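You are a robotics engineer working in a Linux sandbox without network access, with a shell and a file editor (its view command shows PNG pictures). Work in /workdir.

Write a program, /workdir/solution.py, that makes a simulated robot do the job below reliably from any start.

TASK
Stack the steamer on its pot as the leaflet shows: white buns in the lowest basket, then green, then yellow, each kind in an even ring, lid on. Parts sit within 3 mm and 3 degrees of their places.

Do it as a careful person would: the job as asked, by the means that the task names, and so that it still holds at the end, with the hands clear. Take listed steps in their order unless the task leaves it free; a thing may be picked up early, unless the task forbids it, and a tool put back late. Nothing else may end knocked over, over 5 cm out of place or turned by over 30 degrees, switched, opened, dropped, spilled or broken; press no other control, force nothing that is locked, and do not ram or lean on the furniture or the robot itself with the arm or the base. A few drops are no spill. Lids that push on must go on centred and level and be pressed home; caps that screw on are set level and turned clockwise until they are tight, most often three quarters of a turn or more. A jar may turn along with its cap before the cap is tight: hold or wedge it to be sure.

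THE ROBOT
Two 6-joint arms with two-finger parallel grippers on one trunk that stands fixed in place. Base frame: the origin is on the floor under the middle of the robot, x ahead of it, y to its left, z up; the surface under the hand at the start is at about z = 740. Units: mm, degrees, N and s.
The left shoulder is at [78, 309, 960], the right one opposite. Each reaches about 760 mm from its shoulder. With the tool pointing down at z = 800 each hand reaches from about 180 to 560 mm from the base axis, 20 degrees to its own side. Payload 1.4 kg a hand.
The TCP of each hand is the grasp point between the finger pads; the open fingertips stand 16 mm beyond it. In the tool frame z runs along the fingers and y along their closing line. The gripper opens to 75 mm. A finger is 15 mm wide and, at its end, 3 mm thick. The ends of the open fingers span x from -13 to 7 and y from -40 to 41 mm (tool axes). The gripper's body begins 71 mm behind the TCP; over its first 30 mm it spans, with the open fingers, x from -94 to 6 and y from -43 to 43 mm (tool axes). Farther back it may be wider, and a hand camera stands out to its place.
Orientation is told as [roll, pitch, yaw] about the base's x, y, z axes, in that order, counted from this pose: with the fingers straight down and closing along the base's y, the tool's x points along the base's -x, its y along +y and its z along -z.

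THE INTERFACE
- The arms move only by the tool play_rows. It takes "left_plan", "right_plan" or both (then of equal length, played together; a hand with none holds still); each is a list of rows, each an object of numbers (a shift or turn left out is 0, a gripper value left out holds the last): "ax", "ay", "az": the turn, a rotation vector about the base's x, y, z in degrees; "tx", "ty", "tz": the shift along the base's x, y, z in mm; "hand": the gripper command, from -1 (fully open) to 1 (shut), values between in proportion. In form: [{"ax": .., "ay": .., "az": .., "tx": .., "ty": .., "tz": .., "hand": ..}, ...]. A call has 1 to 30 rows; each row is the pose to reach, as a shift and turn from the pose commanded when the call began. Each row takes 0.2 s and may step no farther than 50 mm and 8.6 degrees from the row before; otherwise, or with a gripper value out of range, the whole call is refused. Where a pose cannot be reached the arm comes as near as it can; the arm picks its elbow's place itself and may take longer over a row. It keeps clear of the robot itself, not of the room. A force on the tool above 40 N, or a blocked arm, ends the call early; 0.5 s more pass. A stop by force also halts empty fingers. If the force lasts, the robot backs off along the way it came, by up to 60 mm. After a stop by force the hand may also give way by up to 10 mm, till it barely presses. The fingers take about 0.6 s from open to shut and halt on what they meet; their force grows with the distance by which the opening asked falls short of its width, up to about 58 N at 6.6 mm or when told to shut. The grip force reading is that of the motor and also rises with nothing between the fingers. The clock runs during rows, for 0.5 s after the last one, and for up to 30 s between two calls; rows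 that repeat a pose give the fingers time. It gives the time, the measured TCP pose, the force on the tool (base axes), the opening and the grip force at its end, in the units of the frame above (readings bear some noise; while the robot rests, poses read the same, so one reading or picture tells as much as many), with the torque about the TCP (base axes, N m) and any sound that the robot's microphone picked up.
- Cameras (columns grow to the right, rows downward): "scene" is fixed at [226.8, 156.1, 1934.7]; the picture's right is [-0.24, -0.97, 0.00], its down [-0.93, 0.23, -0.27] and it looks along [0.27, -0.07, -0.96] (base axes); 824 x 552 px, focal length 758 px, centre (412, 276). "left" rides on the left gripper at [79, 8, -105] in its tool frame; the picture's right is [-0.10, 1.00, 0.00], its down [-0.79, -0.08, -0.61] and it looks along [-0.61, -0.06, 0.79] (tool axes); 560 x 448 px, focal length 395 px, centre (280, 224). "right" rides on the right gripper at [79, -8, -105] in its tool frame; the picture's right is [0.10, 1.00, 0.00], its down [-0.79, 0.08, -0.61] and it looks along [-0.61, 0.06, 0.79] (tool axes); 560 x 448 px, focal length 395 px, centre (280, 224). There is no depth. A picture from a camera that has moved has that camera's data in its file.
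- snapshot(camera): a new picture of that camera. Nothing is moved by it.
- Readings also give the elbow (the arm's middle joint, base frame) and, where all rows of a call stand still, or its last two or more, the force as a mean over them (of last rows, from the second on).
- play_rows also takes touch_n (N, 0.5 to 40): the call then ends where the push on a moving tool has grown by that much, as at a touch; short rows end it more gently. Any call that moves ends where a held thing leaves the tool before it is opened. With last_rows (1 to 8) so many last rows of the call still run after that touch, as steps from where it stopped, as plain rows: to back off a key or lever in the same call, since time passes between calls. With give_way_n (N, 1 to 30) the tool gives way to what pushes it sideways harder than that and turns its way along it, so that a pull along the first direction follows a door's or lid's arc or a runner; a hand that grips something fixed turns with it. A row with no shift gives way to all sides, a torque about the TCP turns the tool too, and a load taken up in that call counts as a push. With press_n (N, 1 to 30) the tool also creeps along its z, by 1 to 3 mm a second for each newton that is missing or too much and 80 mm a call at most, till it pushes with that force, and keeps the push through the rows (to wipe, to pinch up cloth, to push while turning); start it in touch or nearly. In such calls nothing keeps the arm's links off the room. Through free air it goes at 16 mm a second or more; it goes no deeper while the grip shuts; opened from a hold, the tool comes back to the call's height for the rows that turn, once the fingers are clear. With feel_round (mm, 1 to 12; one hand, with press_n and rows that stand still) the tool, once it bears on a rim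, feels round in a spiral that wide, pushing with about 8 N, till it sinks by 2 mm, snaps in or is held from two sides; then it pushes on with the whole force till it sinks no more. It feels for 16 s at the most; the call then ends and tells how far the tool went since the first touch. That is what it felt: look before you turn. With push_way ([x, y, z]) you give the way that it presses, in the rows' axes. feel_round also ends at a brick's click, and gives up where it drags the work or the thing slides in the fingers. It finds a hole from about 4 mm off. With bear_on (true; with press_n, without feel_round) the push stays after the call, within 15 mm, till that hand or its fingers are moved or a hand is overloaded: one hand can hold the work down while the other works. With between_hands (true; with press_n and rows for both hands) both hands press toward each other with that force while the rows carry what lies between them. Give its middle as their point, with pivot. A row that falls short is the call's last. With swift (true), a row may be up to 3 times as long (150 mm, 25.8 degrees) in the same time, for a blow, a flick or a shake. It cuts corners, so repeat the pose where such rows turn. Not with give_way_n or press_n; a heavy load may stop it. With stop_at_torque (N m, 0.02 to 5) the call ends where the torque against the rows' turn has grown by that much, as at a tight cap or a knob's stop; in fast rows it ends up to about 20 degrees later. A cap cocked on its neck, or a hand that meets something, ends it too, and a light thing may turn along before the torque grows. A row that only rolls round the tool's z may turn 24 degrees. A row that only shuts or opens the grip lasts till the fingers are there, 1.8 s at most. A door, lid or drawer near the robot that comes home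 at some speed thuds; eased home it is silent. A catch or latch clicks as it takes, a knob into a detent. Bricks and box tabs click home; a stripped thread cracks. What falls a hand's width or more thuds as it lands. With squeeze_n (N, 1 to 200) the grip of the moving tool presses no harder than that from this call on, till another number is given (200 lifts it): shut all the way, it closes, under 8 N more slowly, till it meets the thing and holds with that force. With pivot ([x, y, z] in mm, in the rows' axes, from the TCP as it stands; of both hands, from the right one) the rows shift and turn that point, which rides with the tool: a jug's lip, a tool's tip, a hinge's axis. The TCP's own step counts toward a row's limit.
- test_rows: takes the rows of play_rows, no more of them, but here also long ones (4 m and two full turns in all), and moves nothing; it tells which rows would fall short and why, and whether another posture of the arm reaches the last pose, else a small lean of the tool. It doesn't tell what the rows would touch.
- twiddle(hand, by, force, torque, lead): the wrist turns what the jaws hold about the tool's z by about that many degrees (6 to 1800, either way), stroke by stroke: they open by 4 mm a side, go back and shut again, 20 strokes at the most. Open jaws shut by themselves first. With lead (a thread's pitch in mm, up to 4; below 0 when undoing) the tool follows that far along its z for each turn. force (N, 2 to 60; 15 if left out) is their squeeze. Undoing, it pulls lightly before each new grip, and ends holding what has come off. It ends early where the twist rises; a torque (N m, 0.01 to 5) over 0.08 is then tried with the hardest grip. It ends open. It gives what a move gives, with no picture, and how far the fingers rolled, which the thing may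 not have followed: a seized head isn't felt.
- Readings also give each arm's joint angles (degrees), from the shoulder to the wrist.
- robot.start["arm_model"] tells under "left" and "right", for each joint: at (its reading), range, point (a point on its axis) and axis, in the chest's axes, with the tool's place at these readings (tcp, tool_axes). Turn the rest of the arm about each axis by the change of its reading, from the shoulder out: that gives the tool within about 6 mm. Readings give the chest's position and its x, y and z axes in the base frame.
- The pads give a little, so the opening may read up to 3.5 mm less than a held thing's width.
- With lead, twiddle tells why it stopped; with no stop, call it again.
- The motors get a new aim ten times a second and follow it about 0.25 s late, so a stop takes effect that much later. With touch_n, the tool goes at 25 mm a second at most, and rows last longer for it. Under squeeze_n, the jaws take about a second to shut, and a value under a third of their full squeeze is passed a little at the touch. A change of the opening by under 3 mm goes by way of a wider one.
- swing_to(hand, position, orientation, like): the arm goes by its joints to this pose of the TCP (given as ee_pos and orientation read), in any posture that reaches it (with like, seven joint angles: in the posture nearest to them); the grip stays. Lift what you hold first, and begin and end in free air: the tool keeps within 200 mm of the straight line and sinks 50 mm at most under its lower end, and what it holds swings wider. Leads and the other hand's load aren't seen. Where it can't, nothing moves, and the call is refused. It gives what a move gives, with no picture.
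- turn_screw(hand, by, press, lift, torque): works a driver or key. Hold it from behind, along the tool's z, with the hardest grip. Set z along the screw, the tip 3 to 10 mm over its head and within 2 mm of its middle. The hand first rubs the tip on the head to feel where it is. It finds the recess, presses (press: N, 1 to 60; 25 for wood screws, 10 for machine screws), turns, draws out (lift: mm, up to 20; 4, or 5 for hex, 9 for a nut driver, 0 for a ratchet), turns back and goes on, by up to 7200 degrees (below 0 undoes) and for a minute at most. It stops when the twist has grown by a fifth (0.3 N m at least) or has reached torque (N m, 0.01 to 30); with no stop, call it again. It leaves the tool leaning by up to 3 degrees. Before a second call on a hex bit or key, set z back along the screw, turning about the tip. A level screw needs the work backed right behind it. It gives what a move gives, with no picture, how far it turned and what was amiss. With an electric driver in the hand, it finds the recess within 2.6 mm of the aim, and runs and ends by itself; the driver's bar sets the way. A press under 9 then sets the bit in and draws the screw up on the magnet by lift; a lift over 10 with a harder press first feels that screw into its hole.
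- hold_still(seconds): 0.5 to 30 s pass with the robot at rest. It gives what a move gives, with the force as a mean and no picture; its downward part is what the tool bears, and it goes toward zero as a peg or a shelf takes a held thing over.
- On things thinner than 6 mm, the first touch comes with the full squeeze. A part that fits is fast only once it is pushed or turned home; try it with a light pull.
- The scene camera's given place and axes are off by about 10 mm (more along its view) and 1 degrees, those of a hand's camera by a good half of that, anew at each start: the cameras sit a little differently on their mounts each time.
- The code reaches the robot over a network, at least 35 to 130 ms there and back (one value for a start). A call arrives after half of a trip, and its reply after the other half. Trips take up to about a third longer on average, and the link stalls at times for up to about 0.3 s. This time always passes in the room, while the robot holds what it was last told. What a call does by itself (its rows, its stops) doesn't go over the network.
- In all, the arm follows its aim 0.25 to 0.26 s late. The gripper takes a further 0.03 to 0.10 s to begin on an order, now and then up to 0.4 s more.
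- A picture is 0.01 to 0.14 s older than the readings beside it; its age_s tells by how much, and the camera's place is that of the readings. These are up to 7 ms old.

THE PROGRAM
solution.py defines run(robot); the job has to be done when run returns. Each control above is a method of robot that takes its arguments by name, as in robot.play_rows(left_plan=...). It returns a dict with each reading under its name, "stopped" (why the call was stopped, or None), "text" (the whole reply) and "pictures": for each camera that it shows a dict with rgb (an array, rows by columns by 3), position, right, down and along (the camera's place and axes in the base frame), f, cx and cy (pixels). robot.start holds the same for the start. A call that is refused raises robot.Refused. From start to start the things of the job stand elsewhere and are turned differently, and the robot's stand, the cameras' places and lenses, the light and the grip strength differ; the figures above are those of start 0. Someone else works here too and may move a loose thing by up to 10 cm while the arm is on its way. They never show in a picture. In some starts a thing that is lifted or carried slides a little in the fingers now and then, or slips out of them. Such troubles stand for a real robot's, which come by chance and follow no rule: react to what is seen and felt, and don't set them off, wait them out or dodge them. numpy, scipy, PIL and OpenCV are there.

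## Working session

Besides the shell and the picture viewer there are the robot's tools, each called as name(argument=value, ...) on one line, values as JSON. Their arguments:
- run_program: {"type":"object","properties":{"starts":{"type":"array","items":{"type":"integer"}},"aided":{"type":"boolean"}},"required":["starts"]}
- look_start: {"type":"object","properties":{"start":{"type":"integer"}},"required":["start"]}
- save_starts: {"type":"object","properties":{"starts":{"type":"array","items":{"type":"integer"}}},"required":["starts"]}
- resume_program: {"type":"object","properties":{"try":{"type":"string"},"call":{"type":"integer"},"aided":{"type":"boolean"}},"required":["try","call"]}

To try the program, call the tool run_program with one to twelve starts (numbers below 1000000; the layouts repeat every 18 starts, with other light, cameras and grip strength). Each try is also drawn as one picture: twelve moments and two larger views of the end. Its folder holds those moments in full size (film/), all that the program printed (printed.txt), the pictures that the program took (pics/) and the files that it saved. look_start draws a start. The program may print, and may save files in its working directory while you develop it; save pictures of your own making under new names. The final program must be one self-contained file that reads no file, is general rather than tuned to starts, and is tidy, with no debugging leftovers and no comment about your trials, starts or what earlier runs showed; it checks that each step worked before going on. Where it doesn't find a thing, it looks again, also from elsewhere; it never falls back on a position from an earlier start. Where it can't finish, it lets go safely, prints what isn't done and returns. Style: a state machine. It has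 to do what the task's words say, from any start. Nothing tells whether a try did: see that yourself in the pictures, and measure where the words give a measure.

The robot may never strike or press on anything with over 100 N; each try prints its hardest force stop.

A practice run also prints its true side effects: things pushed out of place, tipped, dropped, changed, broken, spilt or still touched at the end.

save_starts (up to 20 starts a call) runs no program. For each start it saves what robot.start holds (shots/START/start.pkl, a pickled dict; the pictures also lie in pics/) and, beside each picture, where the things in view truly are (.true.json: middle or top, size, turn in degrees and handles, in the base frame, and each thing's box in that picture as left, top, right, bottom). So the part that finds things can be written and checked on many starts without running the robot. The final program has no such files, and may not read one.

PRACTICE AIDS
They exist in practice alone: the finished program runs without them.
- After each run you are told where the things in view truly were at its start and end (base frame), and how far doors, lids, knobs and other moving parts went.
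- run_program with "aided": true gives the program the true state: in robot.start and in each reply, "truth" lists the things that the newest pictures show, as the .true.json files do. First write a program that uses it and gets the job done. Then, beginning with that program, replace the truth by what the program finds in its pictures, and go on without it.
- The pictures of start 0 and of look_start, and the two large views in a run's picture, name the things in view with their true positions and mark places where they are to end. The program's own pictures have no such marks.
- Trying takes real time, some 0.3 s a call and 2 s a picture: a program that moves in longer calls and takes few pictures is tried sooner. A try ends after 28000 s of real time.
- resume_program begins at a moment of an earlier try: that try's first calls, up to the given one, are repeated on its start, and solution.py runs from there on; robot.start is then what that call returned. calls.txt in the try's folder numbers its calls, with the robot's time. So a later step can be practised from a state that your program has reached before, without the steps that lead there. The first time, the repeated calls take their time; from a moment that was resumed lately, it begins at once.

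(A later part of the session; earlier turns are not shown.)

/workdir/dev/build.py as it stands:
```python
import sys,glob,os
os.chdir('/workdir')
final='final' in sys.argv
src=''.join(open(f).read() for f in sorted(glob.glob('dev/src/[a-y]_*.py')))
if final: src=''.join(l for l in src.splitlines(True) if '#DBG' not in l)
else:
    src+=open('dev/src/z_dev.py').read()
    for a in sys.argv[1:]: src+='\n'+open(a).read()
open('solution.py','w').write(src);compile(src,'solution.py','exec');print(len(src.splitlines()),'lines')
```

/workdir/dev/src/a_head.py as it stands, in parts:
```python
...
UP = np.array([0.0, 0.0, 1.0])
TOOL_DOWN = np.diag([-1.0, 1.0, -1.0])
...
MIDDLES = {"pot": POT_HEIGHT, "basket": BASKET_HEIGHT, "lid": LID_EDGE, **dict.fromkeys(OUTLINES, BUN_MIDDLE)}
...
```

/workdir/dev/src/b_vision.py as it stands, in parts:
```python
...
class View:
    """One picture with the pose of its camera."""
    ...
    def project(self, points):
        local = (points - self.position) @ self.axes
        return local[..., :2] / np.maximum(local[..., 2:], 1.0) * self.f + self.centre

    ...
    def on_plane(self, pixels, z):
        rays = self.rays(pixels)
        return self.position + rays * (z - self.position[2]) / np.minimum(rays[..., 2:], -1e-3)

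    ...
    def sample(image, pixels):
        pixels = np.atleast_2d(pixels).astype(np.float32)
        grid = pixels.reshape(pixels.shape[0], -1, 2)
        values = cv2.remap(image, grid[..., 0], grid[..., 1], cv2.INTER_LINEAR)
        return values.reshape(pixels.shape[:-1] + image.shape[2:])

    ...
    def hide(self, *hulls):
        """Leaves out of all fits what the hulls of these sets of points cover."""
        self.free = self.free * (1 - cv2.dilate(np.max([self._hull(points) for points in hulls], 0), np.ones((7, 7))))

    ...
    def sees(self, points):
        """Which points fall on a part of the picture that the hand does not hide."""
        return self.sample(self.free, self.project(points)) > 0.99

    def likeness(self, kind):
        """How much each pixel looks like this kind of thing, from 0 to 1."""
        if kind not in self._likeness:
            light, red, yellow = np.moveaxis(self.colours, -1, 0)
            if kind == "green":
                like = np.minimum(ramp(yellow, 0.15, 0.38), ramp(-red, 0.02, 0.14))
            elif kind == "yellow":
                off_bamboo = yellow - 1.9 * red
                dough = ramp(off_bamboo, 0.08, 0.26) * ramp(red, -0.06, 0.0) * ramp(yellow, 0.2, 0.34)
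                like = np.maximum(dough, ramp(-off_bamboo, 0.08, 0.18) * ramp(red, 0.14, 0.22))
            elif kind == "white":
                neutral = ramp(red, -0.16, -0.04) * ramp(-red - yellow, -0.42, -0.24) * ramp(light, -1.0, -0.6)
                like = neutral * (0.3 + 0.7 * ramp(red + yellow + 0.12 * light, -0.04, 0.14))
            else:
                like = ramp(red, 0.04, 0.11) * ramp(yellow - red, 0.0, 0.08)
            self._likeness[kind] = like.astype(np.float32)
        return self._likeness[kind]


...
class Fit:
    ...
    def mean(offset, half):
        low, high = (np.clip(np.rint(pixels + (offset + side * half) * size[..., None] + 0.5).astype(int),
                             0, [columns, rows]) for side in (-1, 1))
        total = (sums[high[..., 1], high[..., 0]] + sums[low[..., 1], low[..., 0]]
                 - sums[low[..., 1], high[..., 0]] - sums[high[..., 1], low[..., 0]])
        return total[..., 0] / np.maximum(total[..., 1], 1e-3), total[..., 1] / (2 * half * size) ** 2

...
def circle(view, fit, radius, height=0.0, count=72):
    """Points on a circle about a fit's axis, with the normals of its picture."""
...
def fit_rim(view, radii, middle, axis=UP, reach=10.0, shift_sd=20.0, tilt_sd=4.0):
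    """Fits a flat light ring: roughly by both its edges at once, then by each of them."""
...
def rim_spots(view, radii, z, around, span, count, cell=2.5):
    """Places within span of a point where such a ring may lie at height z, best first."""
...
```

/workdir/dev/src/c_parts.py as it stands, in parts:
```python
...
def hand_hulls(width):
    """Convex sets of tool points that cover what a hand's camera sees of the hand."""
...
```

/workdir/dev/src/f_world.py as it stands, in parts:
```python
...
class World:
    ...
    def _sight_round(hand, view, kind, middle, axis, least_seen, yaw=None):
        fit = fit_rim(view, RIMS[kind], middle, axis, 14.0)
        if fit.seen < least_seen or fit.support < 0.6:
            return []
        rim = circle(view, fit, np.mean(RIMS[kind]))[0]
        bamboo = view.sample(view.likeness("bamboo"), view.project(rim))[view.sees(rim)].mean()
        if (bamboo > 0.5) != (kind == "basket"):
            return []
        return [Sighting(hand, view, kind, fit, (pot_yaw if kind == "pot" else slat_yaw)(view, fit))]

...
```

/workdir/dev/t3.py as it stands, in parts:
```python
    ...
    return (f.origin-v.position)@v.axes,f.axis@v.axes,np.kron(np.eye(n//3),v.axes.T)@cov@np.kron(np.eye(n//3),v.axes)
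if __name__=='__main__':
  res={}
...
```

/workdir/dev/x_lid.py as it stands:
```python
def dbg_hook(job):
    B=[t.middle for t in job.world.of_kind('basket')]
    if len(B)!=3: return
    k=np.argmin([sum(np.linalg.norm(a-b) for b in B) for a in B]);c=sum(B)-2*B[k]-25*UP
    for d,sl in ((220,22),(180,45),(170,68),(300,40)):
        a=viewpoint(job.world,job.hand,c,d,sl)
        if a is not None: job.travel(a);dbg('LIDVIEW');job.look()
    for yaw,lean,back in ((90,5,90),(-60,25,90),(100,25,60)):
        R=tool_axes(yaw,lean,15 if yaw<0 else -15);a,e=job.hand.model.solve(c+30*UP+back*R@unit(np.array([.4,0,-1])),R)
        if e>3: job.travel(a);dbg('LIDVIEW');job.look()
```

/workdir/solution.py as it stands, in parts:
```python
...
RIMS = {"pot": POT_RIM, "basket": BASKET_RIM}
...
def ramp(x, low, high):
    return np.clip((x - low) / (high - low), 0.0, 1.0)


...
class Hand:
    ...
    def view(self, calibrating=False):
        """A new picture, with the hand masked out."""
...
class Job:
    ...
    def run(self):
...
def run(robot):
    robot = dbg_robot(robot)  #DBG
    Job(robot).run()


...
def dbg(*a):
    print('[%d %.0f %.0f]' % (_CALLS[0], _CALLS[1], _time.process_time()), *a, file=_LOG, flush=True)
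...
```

View /tmp/m.png

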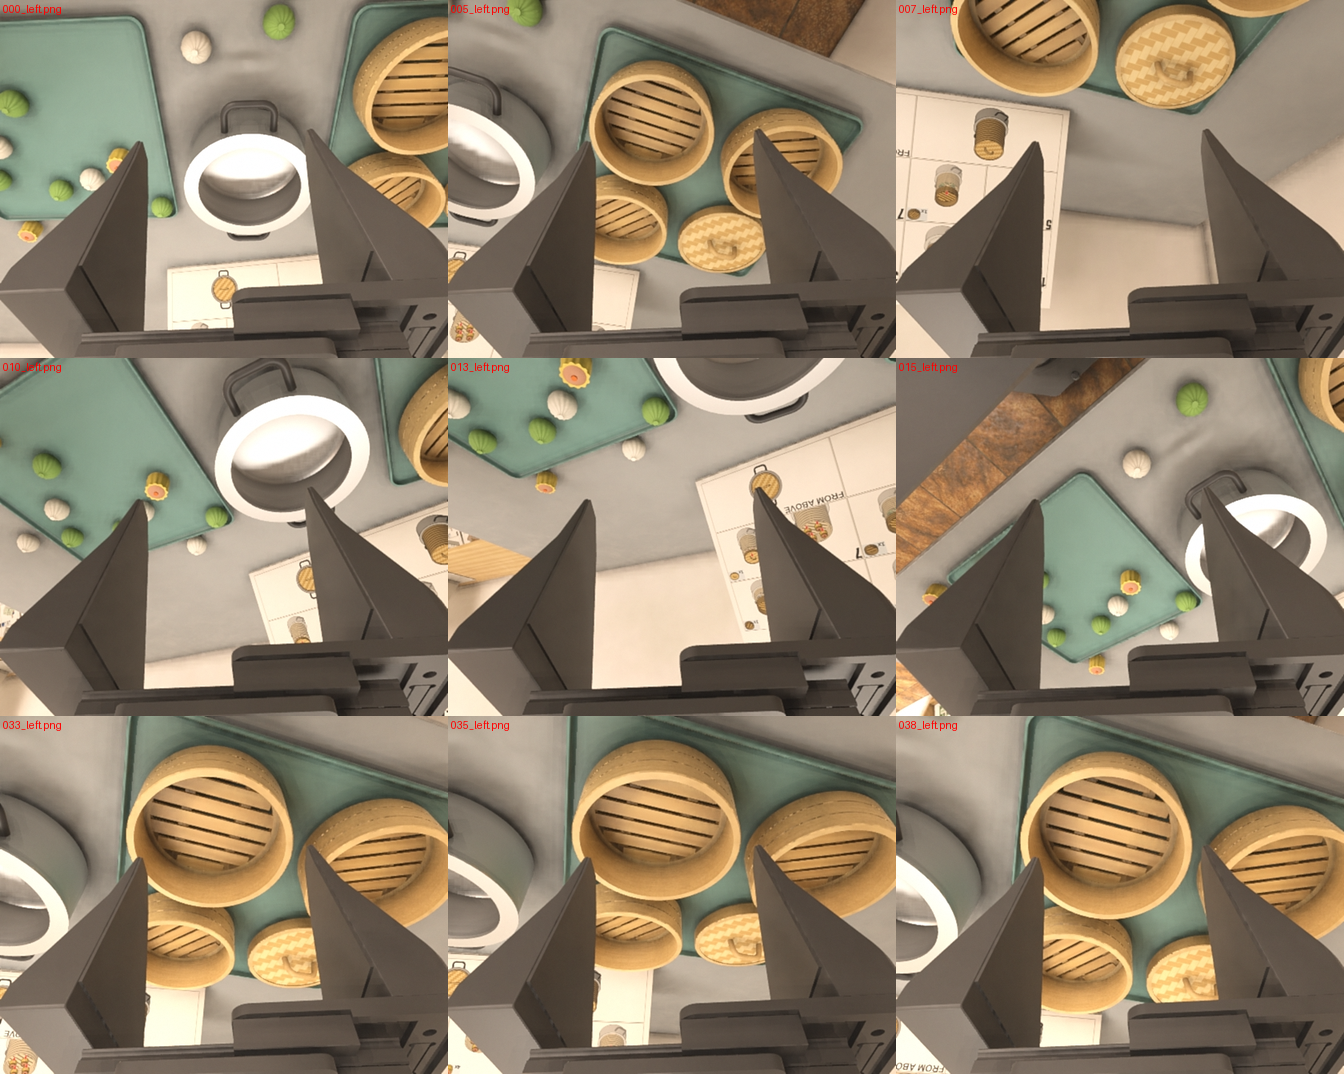

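```bash
cd /workdir; cat > dev/lib.py <<'E'
import sys,glob,json,pickle,numpy as np,os
from PIL import Image
def load(upto='y'):
    src=''.join(open(f).read() for f in sorted(glob.glob('/workdir/dev/src/[a-%s]_*.py'%upto)))
    src=''.join(l for l in src.splitlines(True) if '#DBG' not in l)
    g={}; exec(compile(src,'sol','exec'),g); return g
def pic(path):
    j=json.load(open(path[:-4]+'.json')); j['rgb']=np.array(Image.open(path).convert('RGB')); return j
def unpickle(p):
    out=[];f=open(p,'rb')
    while True:
        try: out.append(pickle.load(f))
        except EOFError: return out
E
cat runs/007_start11/pics/005_left.json; echo; cat runs/007_start11/calls.txt | head -8; cat > /tmp/a.py <<'E'
sys_path=__import__('sys').path.insert(0,'/workdir/dev')
from lib import *
globals().update(load())
for n in ('033','005'):
    v=View(pic('/workdir/runs/007_start11/pics/%s_left.png'%n)); print(v.grey)
    for p in [(262,62),(170,130),(355,150),(262,228),(262,45),(262,215)] if n=='033' else [(185,150),(325,150),(260,225)]:
        print(p,v.rgb[p[1],p[0]],v.colours[p[1],p[0]].round(2))
E
python3 /tmp/a.py
```

```text
{"position": [184.5, 359.6, 1108.0], "right": [-0.2801, 0.96, -0.0039], "down": [0.7864, 0.2318, 0.5727], "along": [0.5506, 0.1574, -0.8198], "f": 394.7, "cx": 280.0, "cy": 224.0, "age_s": 0.099}
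1 2.8 s play_rows
2 5.4 s play_rows
3 7.0 s play_rows
4 7.1 s snapshot
5 10.4 s play_rows
6 10.4 s snapshot
7 14.2 s play_rows
8 14.3 s snapshot
[4.8922577  0.09180212 0.11539078]
(262, 62) [200. 154.  96.] [0.19 0.16 0.33]
(170, 130) [250. 205. 143.] [0.39 0.1  0.26]
(355, 150) [225. 170. 104.] [0.3  0.17 0.34]
(262, 228) [225. 167.  97.] [0.28 0.19 0.39]
(262, 45) [136. 101.  58.] [-0.12  0.17  0.35]
(262, 215) [204. 151.  87.] [0.18 0.2  0.39]
[4.9506416  0.09142733 0.11362362]
(185, 150) [157. 112.  60.] [-0.09  0.2   0.41]
(325, 150) [231. 185. 124.] [0.3  0.12 0.27]
(260, 225) [206. 155.  90.] [0.14 0.18 0.39]
```

```bash
cd /workdir; cat > dev/replay.py <<'E'
"""python3 dev/replay.py run_folder [max calls] : runs the current sources against a recorded try; log in /tmp/rp/debug.txt"""
import sys,os,glob
sys.path.insert(0,'/workdir/dev')
from lib import *
class End(Exception): pass
class Fake:
    class Refused(Exception): pass
    def __init__(s,folder,limit):
        s.calls=unpickle(folder+'/calls.pkl'); s.k=0; s.limit=limit
        files=sorted((f for f in glob.glob(folder+'/pics/*.png') if not os.path.basename(f).startswith('000')),key=lambda f:int(os.path.basename(f).split('_')[0]))
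        s.files={}; it=iter(files)
        for i,(n,k,o) in enumerate(s.calls):
            if n=='snapshot': s.files[i]=next(it,None)
        s.start=s.calls[0][2]
        for c in s.start['pictures']: s.start['pictures'][c]['rgb']=np.array(Image.open(folder+'/pics/000_%s.png'%c).convert('RGB'))
    def __getattr__(s,n):
        def call(**k):
            j=s.k+1
            if j>=len(s.calls) or j>s.limit: raise End
            if n=='snapshot':
                while j<len(s.calls) and s.calls[j][0]!='snapshot': j+=1
                if j>=len(s.calls): raise End
            elif s.calls[j][0]=='snapshot':
                while s.calls[j][0]=='snapshot' or j>s.k: j-=1
                return s.calls[j][2]
            s.k=j; o=s.calls[j][2]
            if n=='snapshot':
                for c in o['pictures']: o['pictures'][c]['rgb']=np.array(Image.open(s.files[j]).convert('RGB'))
            return o
        return call
def replay(folder,limit=10**9,extra='',own=False):
    folder=os.path.abspath(folder); os.makedirs('/tmp/rp',exist_ok=True); r=Fake(folder,limit); os.chdir('/tmp/rp')
    src=open(folder+'/solution.py').read() if own else ''.join(open(f).read() for f in sorted(glob.glob('/workdir/dev/src/[a-z]_*.py')))
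    src+=extra; open('/tmp/rp/sol.py','w').write(src)
    g={}; exec(compile(src,'/tmp/rp/sol.py','exec'),g)
    job=g['Job'](g['dbg_robot'](r))
    try: job.run()
    except End: pass
    os.chdir('/workdir')
    return g,job,r
if __name__=='__main__':
    replay(sys.argv[1],int(sys.argv[2]) if len(sys.argv)>2 else 10**9); print(open('/tmp/rp/debug.txt').read())
E
python3 - <<'E'
import re
p='/workdir/dev/src/f_world.py'; s=open(p).read()
s=s.replace('''        rim = circle(view, fit, np.mean(RIMS[kind]))[0]
        bamboo = view.sample(view.likeness("bamboo"), view.project(rim))[view.sees(rim)].mean()
        if (bamboo > 0.5) != (kind == "basket"):
            return []
''','''        rim = np.vstack([circle(view, fit, np.average(RIMS[kind], weights=(k, 3 - k)))[0] for k in (1, 2)])
        like = view.sample(view.likeness(kind), view.project(rim))[view.sees(rim)].mean()
        dbg('     round', kind, fit.origin.round(0), round(fit.seen, 2), round(fit.support, 2), round(like, 2))  #DBG
        if like < 0.7:
            return []
''')
open(p,'w').write(s)
p='/workdir/dev/src/b_vision.py'; s=open(p).read()
s=s.replace('''            else:
                like = ramp(red, 0.04, 0.11)''','''            elif kind == "pot":
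                like = ramp(light, -0.15, 0.1) * ramp(-abs(red), -0.2, -0.14) * ramp(-yellow, -0.22, -0.14)
            else:
                like = ramp(red, 0.04, 0.11)''')
open(p,'w').write(s)
E
python3 dev/replay.py runs/007_start11 23 | cut -c1-220
```

```text
[0 0 2] STATE survey
[4 7 2]      round pot [347. 380. 795.] 0.95 0.66 0.13
[4 7 2]      round basket [348. 380. 793.] 0.97 0.98 0.85
[4 7 2]      round basket [355. 546. 793.] 0.68 1.0 1.0
[4 7 2]      round basket [513. 373. 787.] 0.62 0.99 0.81
[4 7 3]  look left [258. 382. 998.] (22 -1 -1) jump [ 2.4  3.4 -0.8] [-0.1 -2.4  0.1] bbbg
[4 7 3]    truth ('b', [357.0, 385.0, 798.0, -90.0], [2.1, -1.9, -2.0], -2.4) ('b', [357.0, 551.0, 798.0, -65.0], [9.2, -1.6, -2.1], -2.5) ('b', [523.0, 385.0, 798.0, -40.0], [2.5, -9.0, -2.1], -2.1)
[6 10 3]      round basket [520. 383. 792.] 0.74 1.0 0.73
[6 10 4]  look left [404. 438. 995.] (24 23 -2) jump [ 0.5 -1.9  2. ] [-0.7 -0.7  1.8] b
[6 10 4]    truth ('b', [523.0, 385.0, 798.0, -40.0], [2.3, -2.6, -2.1], -0.4)
[8 14 4]      round pot [465. 188. 817.] 0.92 0.99 1.0
[8 14 5]  look left [ 333.  178. 1000.] (-22 11 -1) jump [-0.1 -0.2 -1.9] [ 0.2  0.2 -0.1] pgggwwwy
[8 14 5]    truth ('p', [463.0, 190.0, 815.0, -90.0], [0.9, -1.4, 0.0], -0.9)
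[10 17 5]      round pot [464. 190. 815.] 0.4 0.96 1.0
[10 17 6]  look left [404. 142. 992.] (-23 28 -2) jump [-0.1 -4.2 -0.2] [-0.2 -0.1 -1.1] pgygwgy
[10 17 6]    truth ('p', [463.0, 190.0, 815.0, -90.0], [2.2, -6.1, 0.0], -2.0)
[12 21 6]      round pot [464. 183. 815.] 0.55 0.98 1.0
[12 21 7]  look left [237. 171. 997.] (-35 -2 -0) jump [-0.3  1.3 -0.1] [0.1 0.1 0.2] pwgggygw
[12 21 7]    truth ('p', [463.0, 190.0, 815.0, -90.0], [0.3, -4.9, -0.0], -1.9)
[15 28 9]  look right [ 235. -166.  997.] (35 -1 1) jump [-5.9  7.1 -1.9] [ 2.5 -1.1 -1.4] ygwgwwgyy
[17 32 9]      round basket [529. 380. 796.] 0.4 0.95 0.95
[17 32 9]      round pot [466. 189. 812.] 0.56 0.9 0.4
[17 32 9]      round pot [465. 187. 814.] 0.56 0.9 0.4
[17 32 9]      round pot [465. 187. 814.] 0.56 0.9 0.4
[17 32 9]      round basket [482. 215. 795.] 0.59 0.62 0.0
[17 32 9]      round basket [482. 215. 795.] 0.59 0.61 0.0
[17 32 9]      round basket [434. 115. 796.] 0.62 0.65 0.0
[17 32 10]  look right [ 403. -144.  992.] (23 28 1) jump [ 2.4 -2.   2. ] [-0.2 -0.7  0.6] bggwyyw
[17 32 10]    truth ('b', [523.0, 385.0, 798.0, -40.0], [6.1, -4.6, -1.5], -0.5)
[19 34 10]      round pot [469. 188. 814.] 0.53 0.96 0.16
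[19 34 10]      round basket [427. 110. 805.] 0.69 0.69 0.0
[19 34 11]  look right [ 330. -177.  998.] (23 11 2) jump [-0.7 -1.5  0.3] [-0.1  0.2  0.1] ggygwwwgw
[21 39 12]  look right [ 398. -437.  994.] (-23 24 2) jump [0. 0. 0.] [0. 0. 0.] 
[23 42 13]  look right [ 253. -377.  999.] (-23 -1 2) jump [-0.5 -1.6 -0. ] [-0.3  0.1 -0.1] wwygy
[23 42 14]   thing basket [361.8 384.6 797.8] -0.4
[23 42 14]   thing basket [363.2 550.9 797.9] 24.5
[23 42 14]   thing basket [528.5 382.6 797.8] 49.6
[23 42 14]   thing green [289.6 223.3 753.1] 0.0
[23 42 14]   thing pot [466.  188.4 815.1] -0.7
[23 42 14]   thing green [548.1  53.6 756.7] 0.0
[23 42 14]   thing green [ 365.2 -100.5  756.8] 0.0
[23 42 14]   thing green [ 483.2 -180.3  756.8] 0.0
[23 42 14]   thing white [ 426.4 -152.2  757.1] 0.0
[23 42 14]   thing white [ 461.6 -263.3  753.2] 0.0
[23 42 14]   thing white [596.4 -10.7 753.3] 0.0
[23 42 14]   thing yellow [455.3  11.6 756.9] 0.0
[23 42 14]   thing white [487.6 -39.9 757.2] 0.0
[23 42 14]   thing green [507.2 -93.7 756.8] 0.0
[23 42 14]   thing yellow [ 594.5 -181.   752.8] 0.0
[23 42 14]   thing white [311.2 133.1 753.1] 0.0
[23 42 14]   thing yellow [ 304.2 -138.2  756.9] 0.0
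[23 42 14]   thing yellow [ 284.1 -257.2  753. ] 0.0
[23 42 14]   trays [([424.0, -72.0, 746.0], 0), ([428.0, 448.0, 746.0], 0)]
[23 42 14]   errors left [-0.1, -0.5, 0.2, -1.3, 0.7, -1.9, -0.0, 0.0, 0.0, -0.0, 0.0, -0.0, 0.0, 0.2, 0.4, 0.7, 0.2, -0.6, 2.3, 2.9, 1.2, 0.2, -0.0, -0.2] [  77.6    7.5 -109.9] 0.9375
[23 42 14]   errors right [-1.0, -1.1, -1.3, -0.1, -2.0, -0.2, -0.0, 0.0, 0.0, -0.0, -0.0, -0.0, 0.1, 0.1, 0.3, 0.7, -0.4, -0.5, -5.4, 0.9, -6.5, -0.2, 0.2, 0.0] [  82.7  -11.2 -104.8] 0.96875
[23 42 14] STATE measure_pot
```

```bash
cd /workdir; cat > /tmp/a.py <<'E'
import sys; sys.path.insert(0,'/workdir/dev')
from lib import *
globals().update(load())
out={'pot':[],'basket':[]}
for s in range(18):
    st=pickle.load(open(f'shots/{s}/start.pkl','rb'))
    for c in ('left','right'):
        v=View(st['pictures'][c])
        tr=json.load(open(glob.glob(f'shots/{s}/pics/*{c}.true.json')[0]))
        tr=tr if isinstance(tr,list) else tr.get('things',tr)
        ax=Rotation.from_euler('xyz',st[c+'_orientation'],degrees=True).as_matrix()@TOOL_DOWN
        v.hide(*[np.array(st[c+'_ee_pos'])+h@ax.T for h in hand_hulls(75)])
        for kind in RIMS:
            z=742+MIDDLES[kind]
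            for spot in rim_spots(v,RIMS[kind],z,v.on_plane(np.array([280,150.]),z),280,5):
                f=fit_rim(v,RIMS[kind],spot,UP,14.)
                if f.seen>.3 and f.support>.6:
                    rim=np.vstack([circle(v,f,np.average(RIMS[kind],weights=(k,3-k)))[0] for k in (1,2)])
                    col=np.median(v.sample(v.colours,v.project(rim))[v.sees(rim)],0)
                    out[kind].append((round(f.support,2),round(f.seen,2),s,c,f.origin.round(),col.round(2),np.median(v.sample(v.rgb,v.project(rim))[v.sees(rim)],0).round()))
for k in out:
    print(k,len(out[k]))
    L=sorted(out[k],key=lambda r:r[0])
    for r in L[:14]: print(*r)
    G=np.array([r[5] for r in L if r[0]>.85]); print(len(G),G.min(0),G.max(0))
E
python3 /tmp/a.py
```

```text
pot 51
0.62 0.93 3 left [343. 297. 794.] [-0.05  0.06  0.16] [137. 125.  96.]
0.62 0.82 15 left [402. 565. 795.] [-0.06  0.09  0.2 ] [154. 132. 100.]
0.63 0.87 15 left [393. 400. 792.] [-0.03  0.1   0.24] [166. 138.  99.]
0.64 0.86 14 left [341. 450. 798.] [-0.08  0.02  0.15] [131. 127. 110.]
0.65 0.71 2 left [510. 422. 796.] [-0.19  0.07  0.21] [112. 106.  83.]
0.65 0.82 6 left [393. 458. 796.] [-0.05  0.11  0.23] [141. 135. 106.]
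0.65 0.94 14 left [346. 285. 799.] [0.01 0.05 0.13] [157. 145. 114.]
0.65 0.93 15 left [559. 391. 791.] [0.2  0.04 0.11] [203. 177. 127.]
0.66 0.64 2 left [345. 428. 800.] [-0.34  0.05  0.21] [91. 90. 73.]
0.66 1.0 6 left [559. 452. 793.] [0.21 0.05 0.1 ] [177. 174. 161.]
0.67 0.84 0 left [407. 512. 791.] [-0.03  0.1   0.24] [146. 131.  98.]
0.67 0.83 0 left [407. 347. 794.] [-0.04  0.11  0.25] [142. 127.  86.]
0.67 0.67 0 left [557. 348. 806.] [0.07 0.04 0.13] [171. 143. 108.]
0.69 0.42 9 left [339. 360. 821.] [-0.18  0.13  0.29] [143. 131. 104.]
27 [-0.13 -0.08 -0.08] [0.64 0.14 0.32]
basket 40
0.63 0.63 9 right [424.  93. 802.] [-0.65 -0.   -0.01] [74. 78. 80.]
0.65 0.81 2 left [482. 414. 782.] [-0.45 -0.02  0.16] [75. 78. 54.]
0.69 0.56 5 left [409. 243. 796.] [0.15 0.1  0.23] [199. 182. 136.]
0.69 0.4 15 right [469. 128. 793.] [-0.72  0.01  0.  ] [75. 73. 68.]
0.86 0.61 12 left [394. 276. 806.] [0.31 0.1  0.23] [198. 177. 131.]
0.9 0.69 16 left [373. 304. 805.] [0.08 0.09 0.23] [240. 210. 151.]
0.92 0.46 4 left [449. 248. 801.] [0.14 0.14 0.27] [194. 166. 123.]
0.96 0.84 6 left [396. 457. 794.] [0.25 0.09 0.2 ] [203. 186. 148.]
0.96 0.42 11 left [529. 376. 797.] [0.39 0.13 0.29] [250. 200. 133.]
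0.97 0.53 10 left [406. 403. 809.] [0.1  0.12 0.29] [185. 148.  99.]
0.97 0.53 10 left [406. 403. 809.] [0.1  0.12 0.29] [185. 148.  99.]
0.97 0.54 11 left [366. 387. 798.] [0.41 0.12 0.28] [251. 203. 134.]
0.97 0.94 14 left [347. 284. 796.] [0.32 0.1  0.22] [221. 202. 156.]
0.97 0.94 14 left [347. 284. 796.] [0.32 0.1  0.22] [221. 202. 156.]
36 [-0.01  0.09  0.2 ] [0.41 0.14 0.3 ]
```

```bash
cd /workdir; sed -i 's/for r in L\[:14\]: print(\*r)/for r in (L[14:] if k=="pot" else []): print(*r)/' /tmp/a.py; python3 /tmp/a.py
```

```text
pot 51
0.69 0.5 10 left [404. 402. 811.] [-0.14  0.11  0.29] [133. 111.  79.]
0.7 0.44 1 left [305. 377. 809.] [-0.14  0.1   0.25] [152. 132. 100.]
0.7 0.54 11 left [363. 384. 803.] [0.15 0.12 0.3 ] [193. 155. 101.]
0.71 1.0 12 left [389. 445. 806.] [-0.02  0.09  0.22] [127. 122.  95.]
0.71 0.54 12 left [392. 277. 808.] [0.04 0.06 0.13] [137. 128. 105.]
0.72 0.51 1 left [474. 376. 805.] [-0.24  0.14  0.31] [137. 120.  88.]
0.72 0.6 14 left [507. 290. 799.] [0.12 0.06 0.15] [171. 159. 130.]
0.82 0.84 16 left [510. 108. 816.] [ 0.24 -0.01 -0.04] [249. 247. 241.]
0.82 0.84 16 left [510. 108. 816.] [ 0.24 -0.01 -0.04] [249. 247. 241.]
0.85 0.34 9 right [467. 141. 816.] [ 0.08  0.01 -0.01] [163. 169. 172.]
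0.88 0.39 7 left [453. 355. 815.] [-0.13  0.14  0.32] [126. 107.  72.]
0.91 0.91 11 left [461. 187. 808.] [ 0.64 -0.08 -0.08] [255. 255. 247.]
0.92 0.81 13 left [468. 225. 821.] [ 0.52  0.01 -0.03] [249. 253. 251.]
0.92 0.81 13 left [468. 225. 821.] [ 0.52  0.01 -0.03] [249. 253. 251.]
0.92 0.81 13 left [468. 225. 821.] [ 0.52  0.01 -0.03] [249. 253. 251.]
0.93 0.51 4 right [419.  42. 820.] [ 0.06  0.01 -0.02] [165. 167. 167.]
0.93 0.51 4 right [419.  42. 820.] [ 0.06  0.01 -0.02] [165. 167. 167.]
0.93 0.51 4 right [419.  42. 820.] [ 0.06  0.01 -0.02] [165. 167. 167.]
0.95 0.96 8 left [410. 225. 808.] [ 0.44 -0.02 -0.04] [239. 239. 239.]
0.95 0.96 8 left [410. 225. 808.] [ 0.44 -0.02 -0.04] [239. 239. 239.]
0.96 1.0 1 left [384. 179. 822.] [ 0.37 -0.   -0.03] [223. 226. 228.]
0.96 1.0 1 left [384. 179. 822.] [ 0.37 -0.   -0.03] [223. 226. 228.]
0.96 1.0 1 left [384. 179. 822.] [ 0.37 -0.   -0.03] [223. 226. 228.]
0.96 0.9 5 left [478.  47. 805.] [ 0.42  0.   -0.03] [227. 233. 232.]
0.96 0.9 5 left [478.  47. 805.] [ 0.42  0.   -0.03] [227. 233. 232.]
0.96 0.35 8 right [382. 246. 824.] [ 0.21 -0.01 -0.02] [199. 186. 174.]
0.97 1.0 4 left [426.  30. 822.] [ 0.47 -0.   -0.01] [230. 230. 231.]
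0.97 1.0 4 left [426.  30. 822.] [ 0.47 -0.   -0.01] [230. 230. 231.]
0.98 0.8 2 left [468. 225. 817.] [ 0.4  -0.   -0.02] [204. 200. 191.]
0.99 1.0 9 left [463. 146. 825.] [0.33 0.03 0.01] [218. 220. 225.]
0.99 1.0 9 left [463. 146. 825.] [0.33 0.03 0.01] [218. 220. 225.]
1.0 0.75 7 left [556. 161. 823.] [ 0.39 -0.   -0.02] [188. 187. 179.]
1.0 0.75 7 left [556. 161. 823.] [ 0.4  -0.   -0.02] [188. 187. 179.]
1.0 0.68 10 left [514. 178. 831.] [ 0.33 -0.01 -0.02] [201. 188. 175.]
1.0 0.68 10 left [514. 178. 831.] [ 0.33 -0.01 -0.02] [201. 188. 175.]
1.0 0.64 17 left [460. 238. 810.] [0.37 0.01 0.  ] [198. 193. 182.]
1.0 0.64 17 left [460. 238. 810.] [0.37 0.01 0.  ] [198. 193. 182.]
27 [-0.13 -0.08 -0.08] [0.64 0.14 0.32]
basket 40
36 [-0.01  0.09  0.2 ] [0.41 0.14 0.3 ]
```

```bash
cd /workdir; python3 - <<'E'
p='/workdir/dev/src/f_world.py'; s=open(p).read()
s=s.replace('''        if fit.seen < least_seen or fit.support < 0.6:
            return []
''','''        if fit.seen < least_seen or fit.support < 0.74:
            return []
''')
s=s.replace('''        rim = np.vstack([circle(view, fit, np.average(RIMS[kind], weights=(k, 3 - k)))[0] for k in (1, 2)])
        like = view.sample(view.likeness(kind), view.project(rim))[view.sees(rim)].mean()
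        dbg('     round', kind, fit.origin.round(0), round(fit.seen, 2), round(fit.support, 2), round(like, 2))  #DBG
        if like < 0.7:
            return []
''','''        rim = circle(view, fit, np.mean(RIMS[kind]))[0]
        yellow = np.median(view.sample(view.colours, view.project(rim))[view.sees(rim), 2])
        if (yellow > 0.11) != (kind == "basket"):
            return []
''')
open(p,'w').write(s)
p='/workdir/dev/src/b_vision.py'; s=open(p).read()
s=s.replace('''            elif kind == "pot":
                like = ramp(light, -0.15, 0.1) * ramp(-abs(red), -0.2, -0.14) * ramp(-yellow, -0.22, -0.14)
''','')
open(p,'w').write(s)
E
python3 dev/build.py dev/x_lid.py
```

```text
1724 lines
```

run_program(starts=[11], aided=true)

```text
start 11: the program ran to its end; ended at 390 s after 270 calls; force stops 0; side effects: none; picture: runs/008_start11/film.png
truly, at the start (base frame, mm): steamer pot middle [463.0, 190.0, 777.0], turned -90.0 degrees; bamboo basket middle [357.0, 385.0, 771.0], turned -90.0 degrees; pork bun middle [427.0, -151.0, 758.0], turned -14.0 degrees; pork bun middle [308.0, 133.0, 754.0], turned 103.0 degrees; pork bun middle [464.0, -262.0, 754.0], turned 2.0 degrees; pork bun middle [596.0, -8.0, 754.0], turned -20.0 degrees; pork bun middle [487.0, -38.0, 758.0], turned -2.0 degrees; bamboo basket middle [357.0, 551.0, 771.0], turned -65.0 degrees; spinach bun middle [286.0, 223.0, 754.0], turned -112.0 degrees; spinach bun middle [507.0, -92.0, 758.0], turned 88.0 degrees; spinach bun middle [365.0, -100.0, 758.0], turned -8.0 degrees; spinach bun middle [484.0, -179.0, 758.0], turned -111.0 degrees; spinach bun middle [546.0, 56.0, 758.0], turned -33.0 degrees; bamboo basket middle [523.0, 385.0, 771.0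], turned -40.0 degrees; open dumpling middle [596.0, -178.0, 755.0], turned -107.0 degrees; open dumpling middle [454.0, 13.0, 759.0], turned 2.0 degrees
truly, at the end (base frame, mm): steamer pot middle [463.0, 190.0, 777.0], turned -90.0 degrees; bamboo basket middle [462.0, 190.0, 835.0], turned -90.0 degrees; pork bun middle [431.0, 212.0, 833.0], turned 119.0 degrees; pork bun middle [308.0, 133.0, 754.0], turned 103.0 degrees; pork bun middle [431.0, 169.0, 833.0], turned -52.0 degrees; pork bun middle [474.0, 227.0, 833.0], turned 37.0 degrees; pork bun middle [475.0, 154.0, 833.0], turned -27.0 degrees; bamboo basket middle [357.0, 551.0, 771.0], turned -65.0 degrees; spinach bun middle [286.0, 223.0, 754.0], turned -112.0 degrees; spinach bun middle [507.0, -92.0, 758.0], turned 88.0 degrees; spinach bun middle [365.0, -100.0, 758.0], turned -8.0 degrees; spinach bun middle [484.0, -179.0, 758.0], turned -111.0 degrees; spinach bun middle [546.0, 56.0, 758.0], turned -33.0 degrees; bamboo basket middle [523.0, 385.0, 771.0], turned -40.0 degrees; open dumpling middle [596.0, -178.0, 755.0], turned -107.0 degrees; open dumpling middle [454.0, 13.0, 759.0], turned 1.0 degrees
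```

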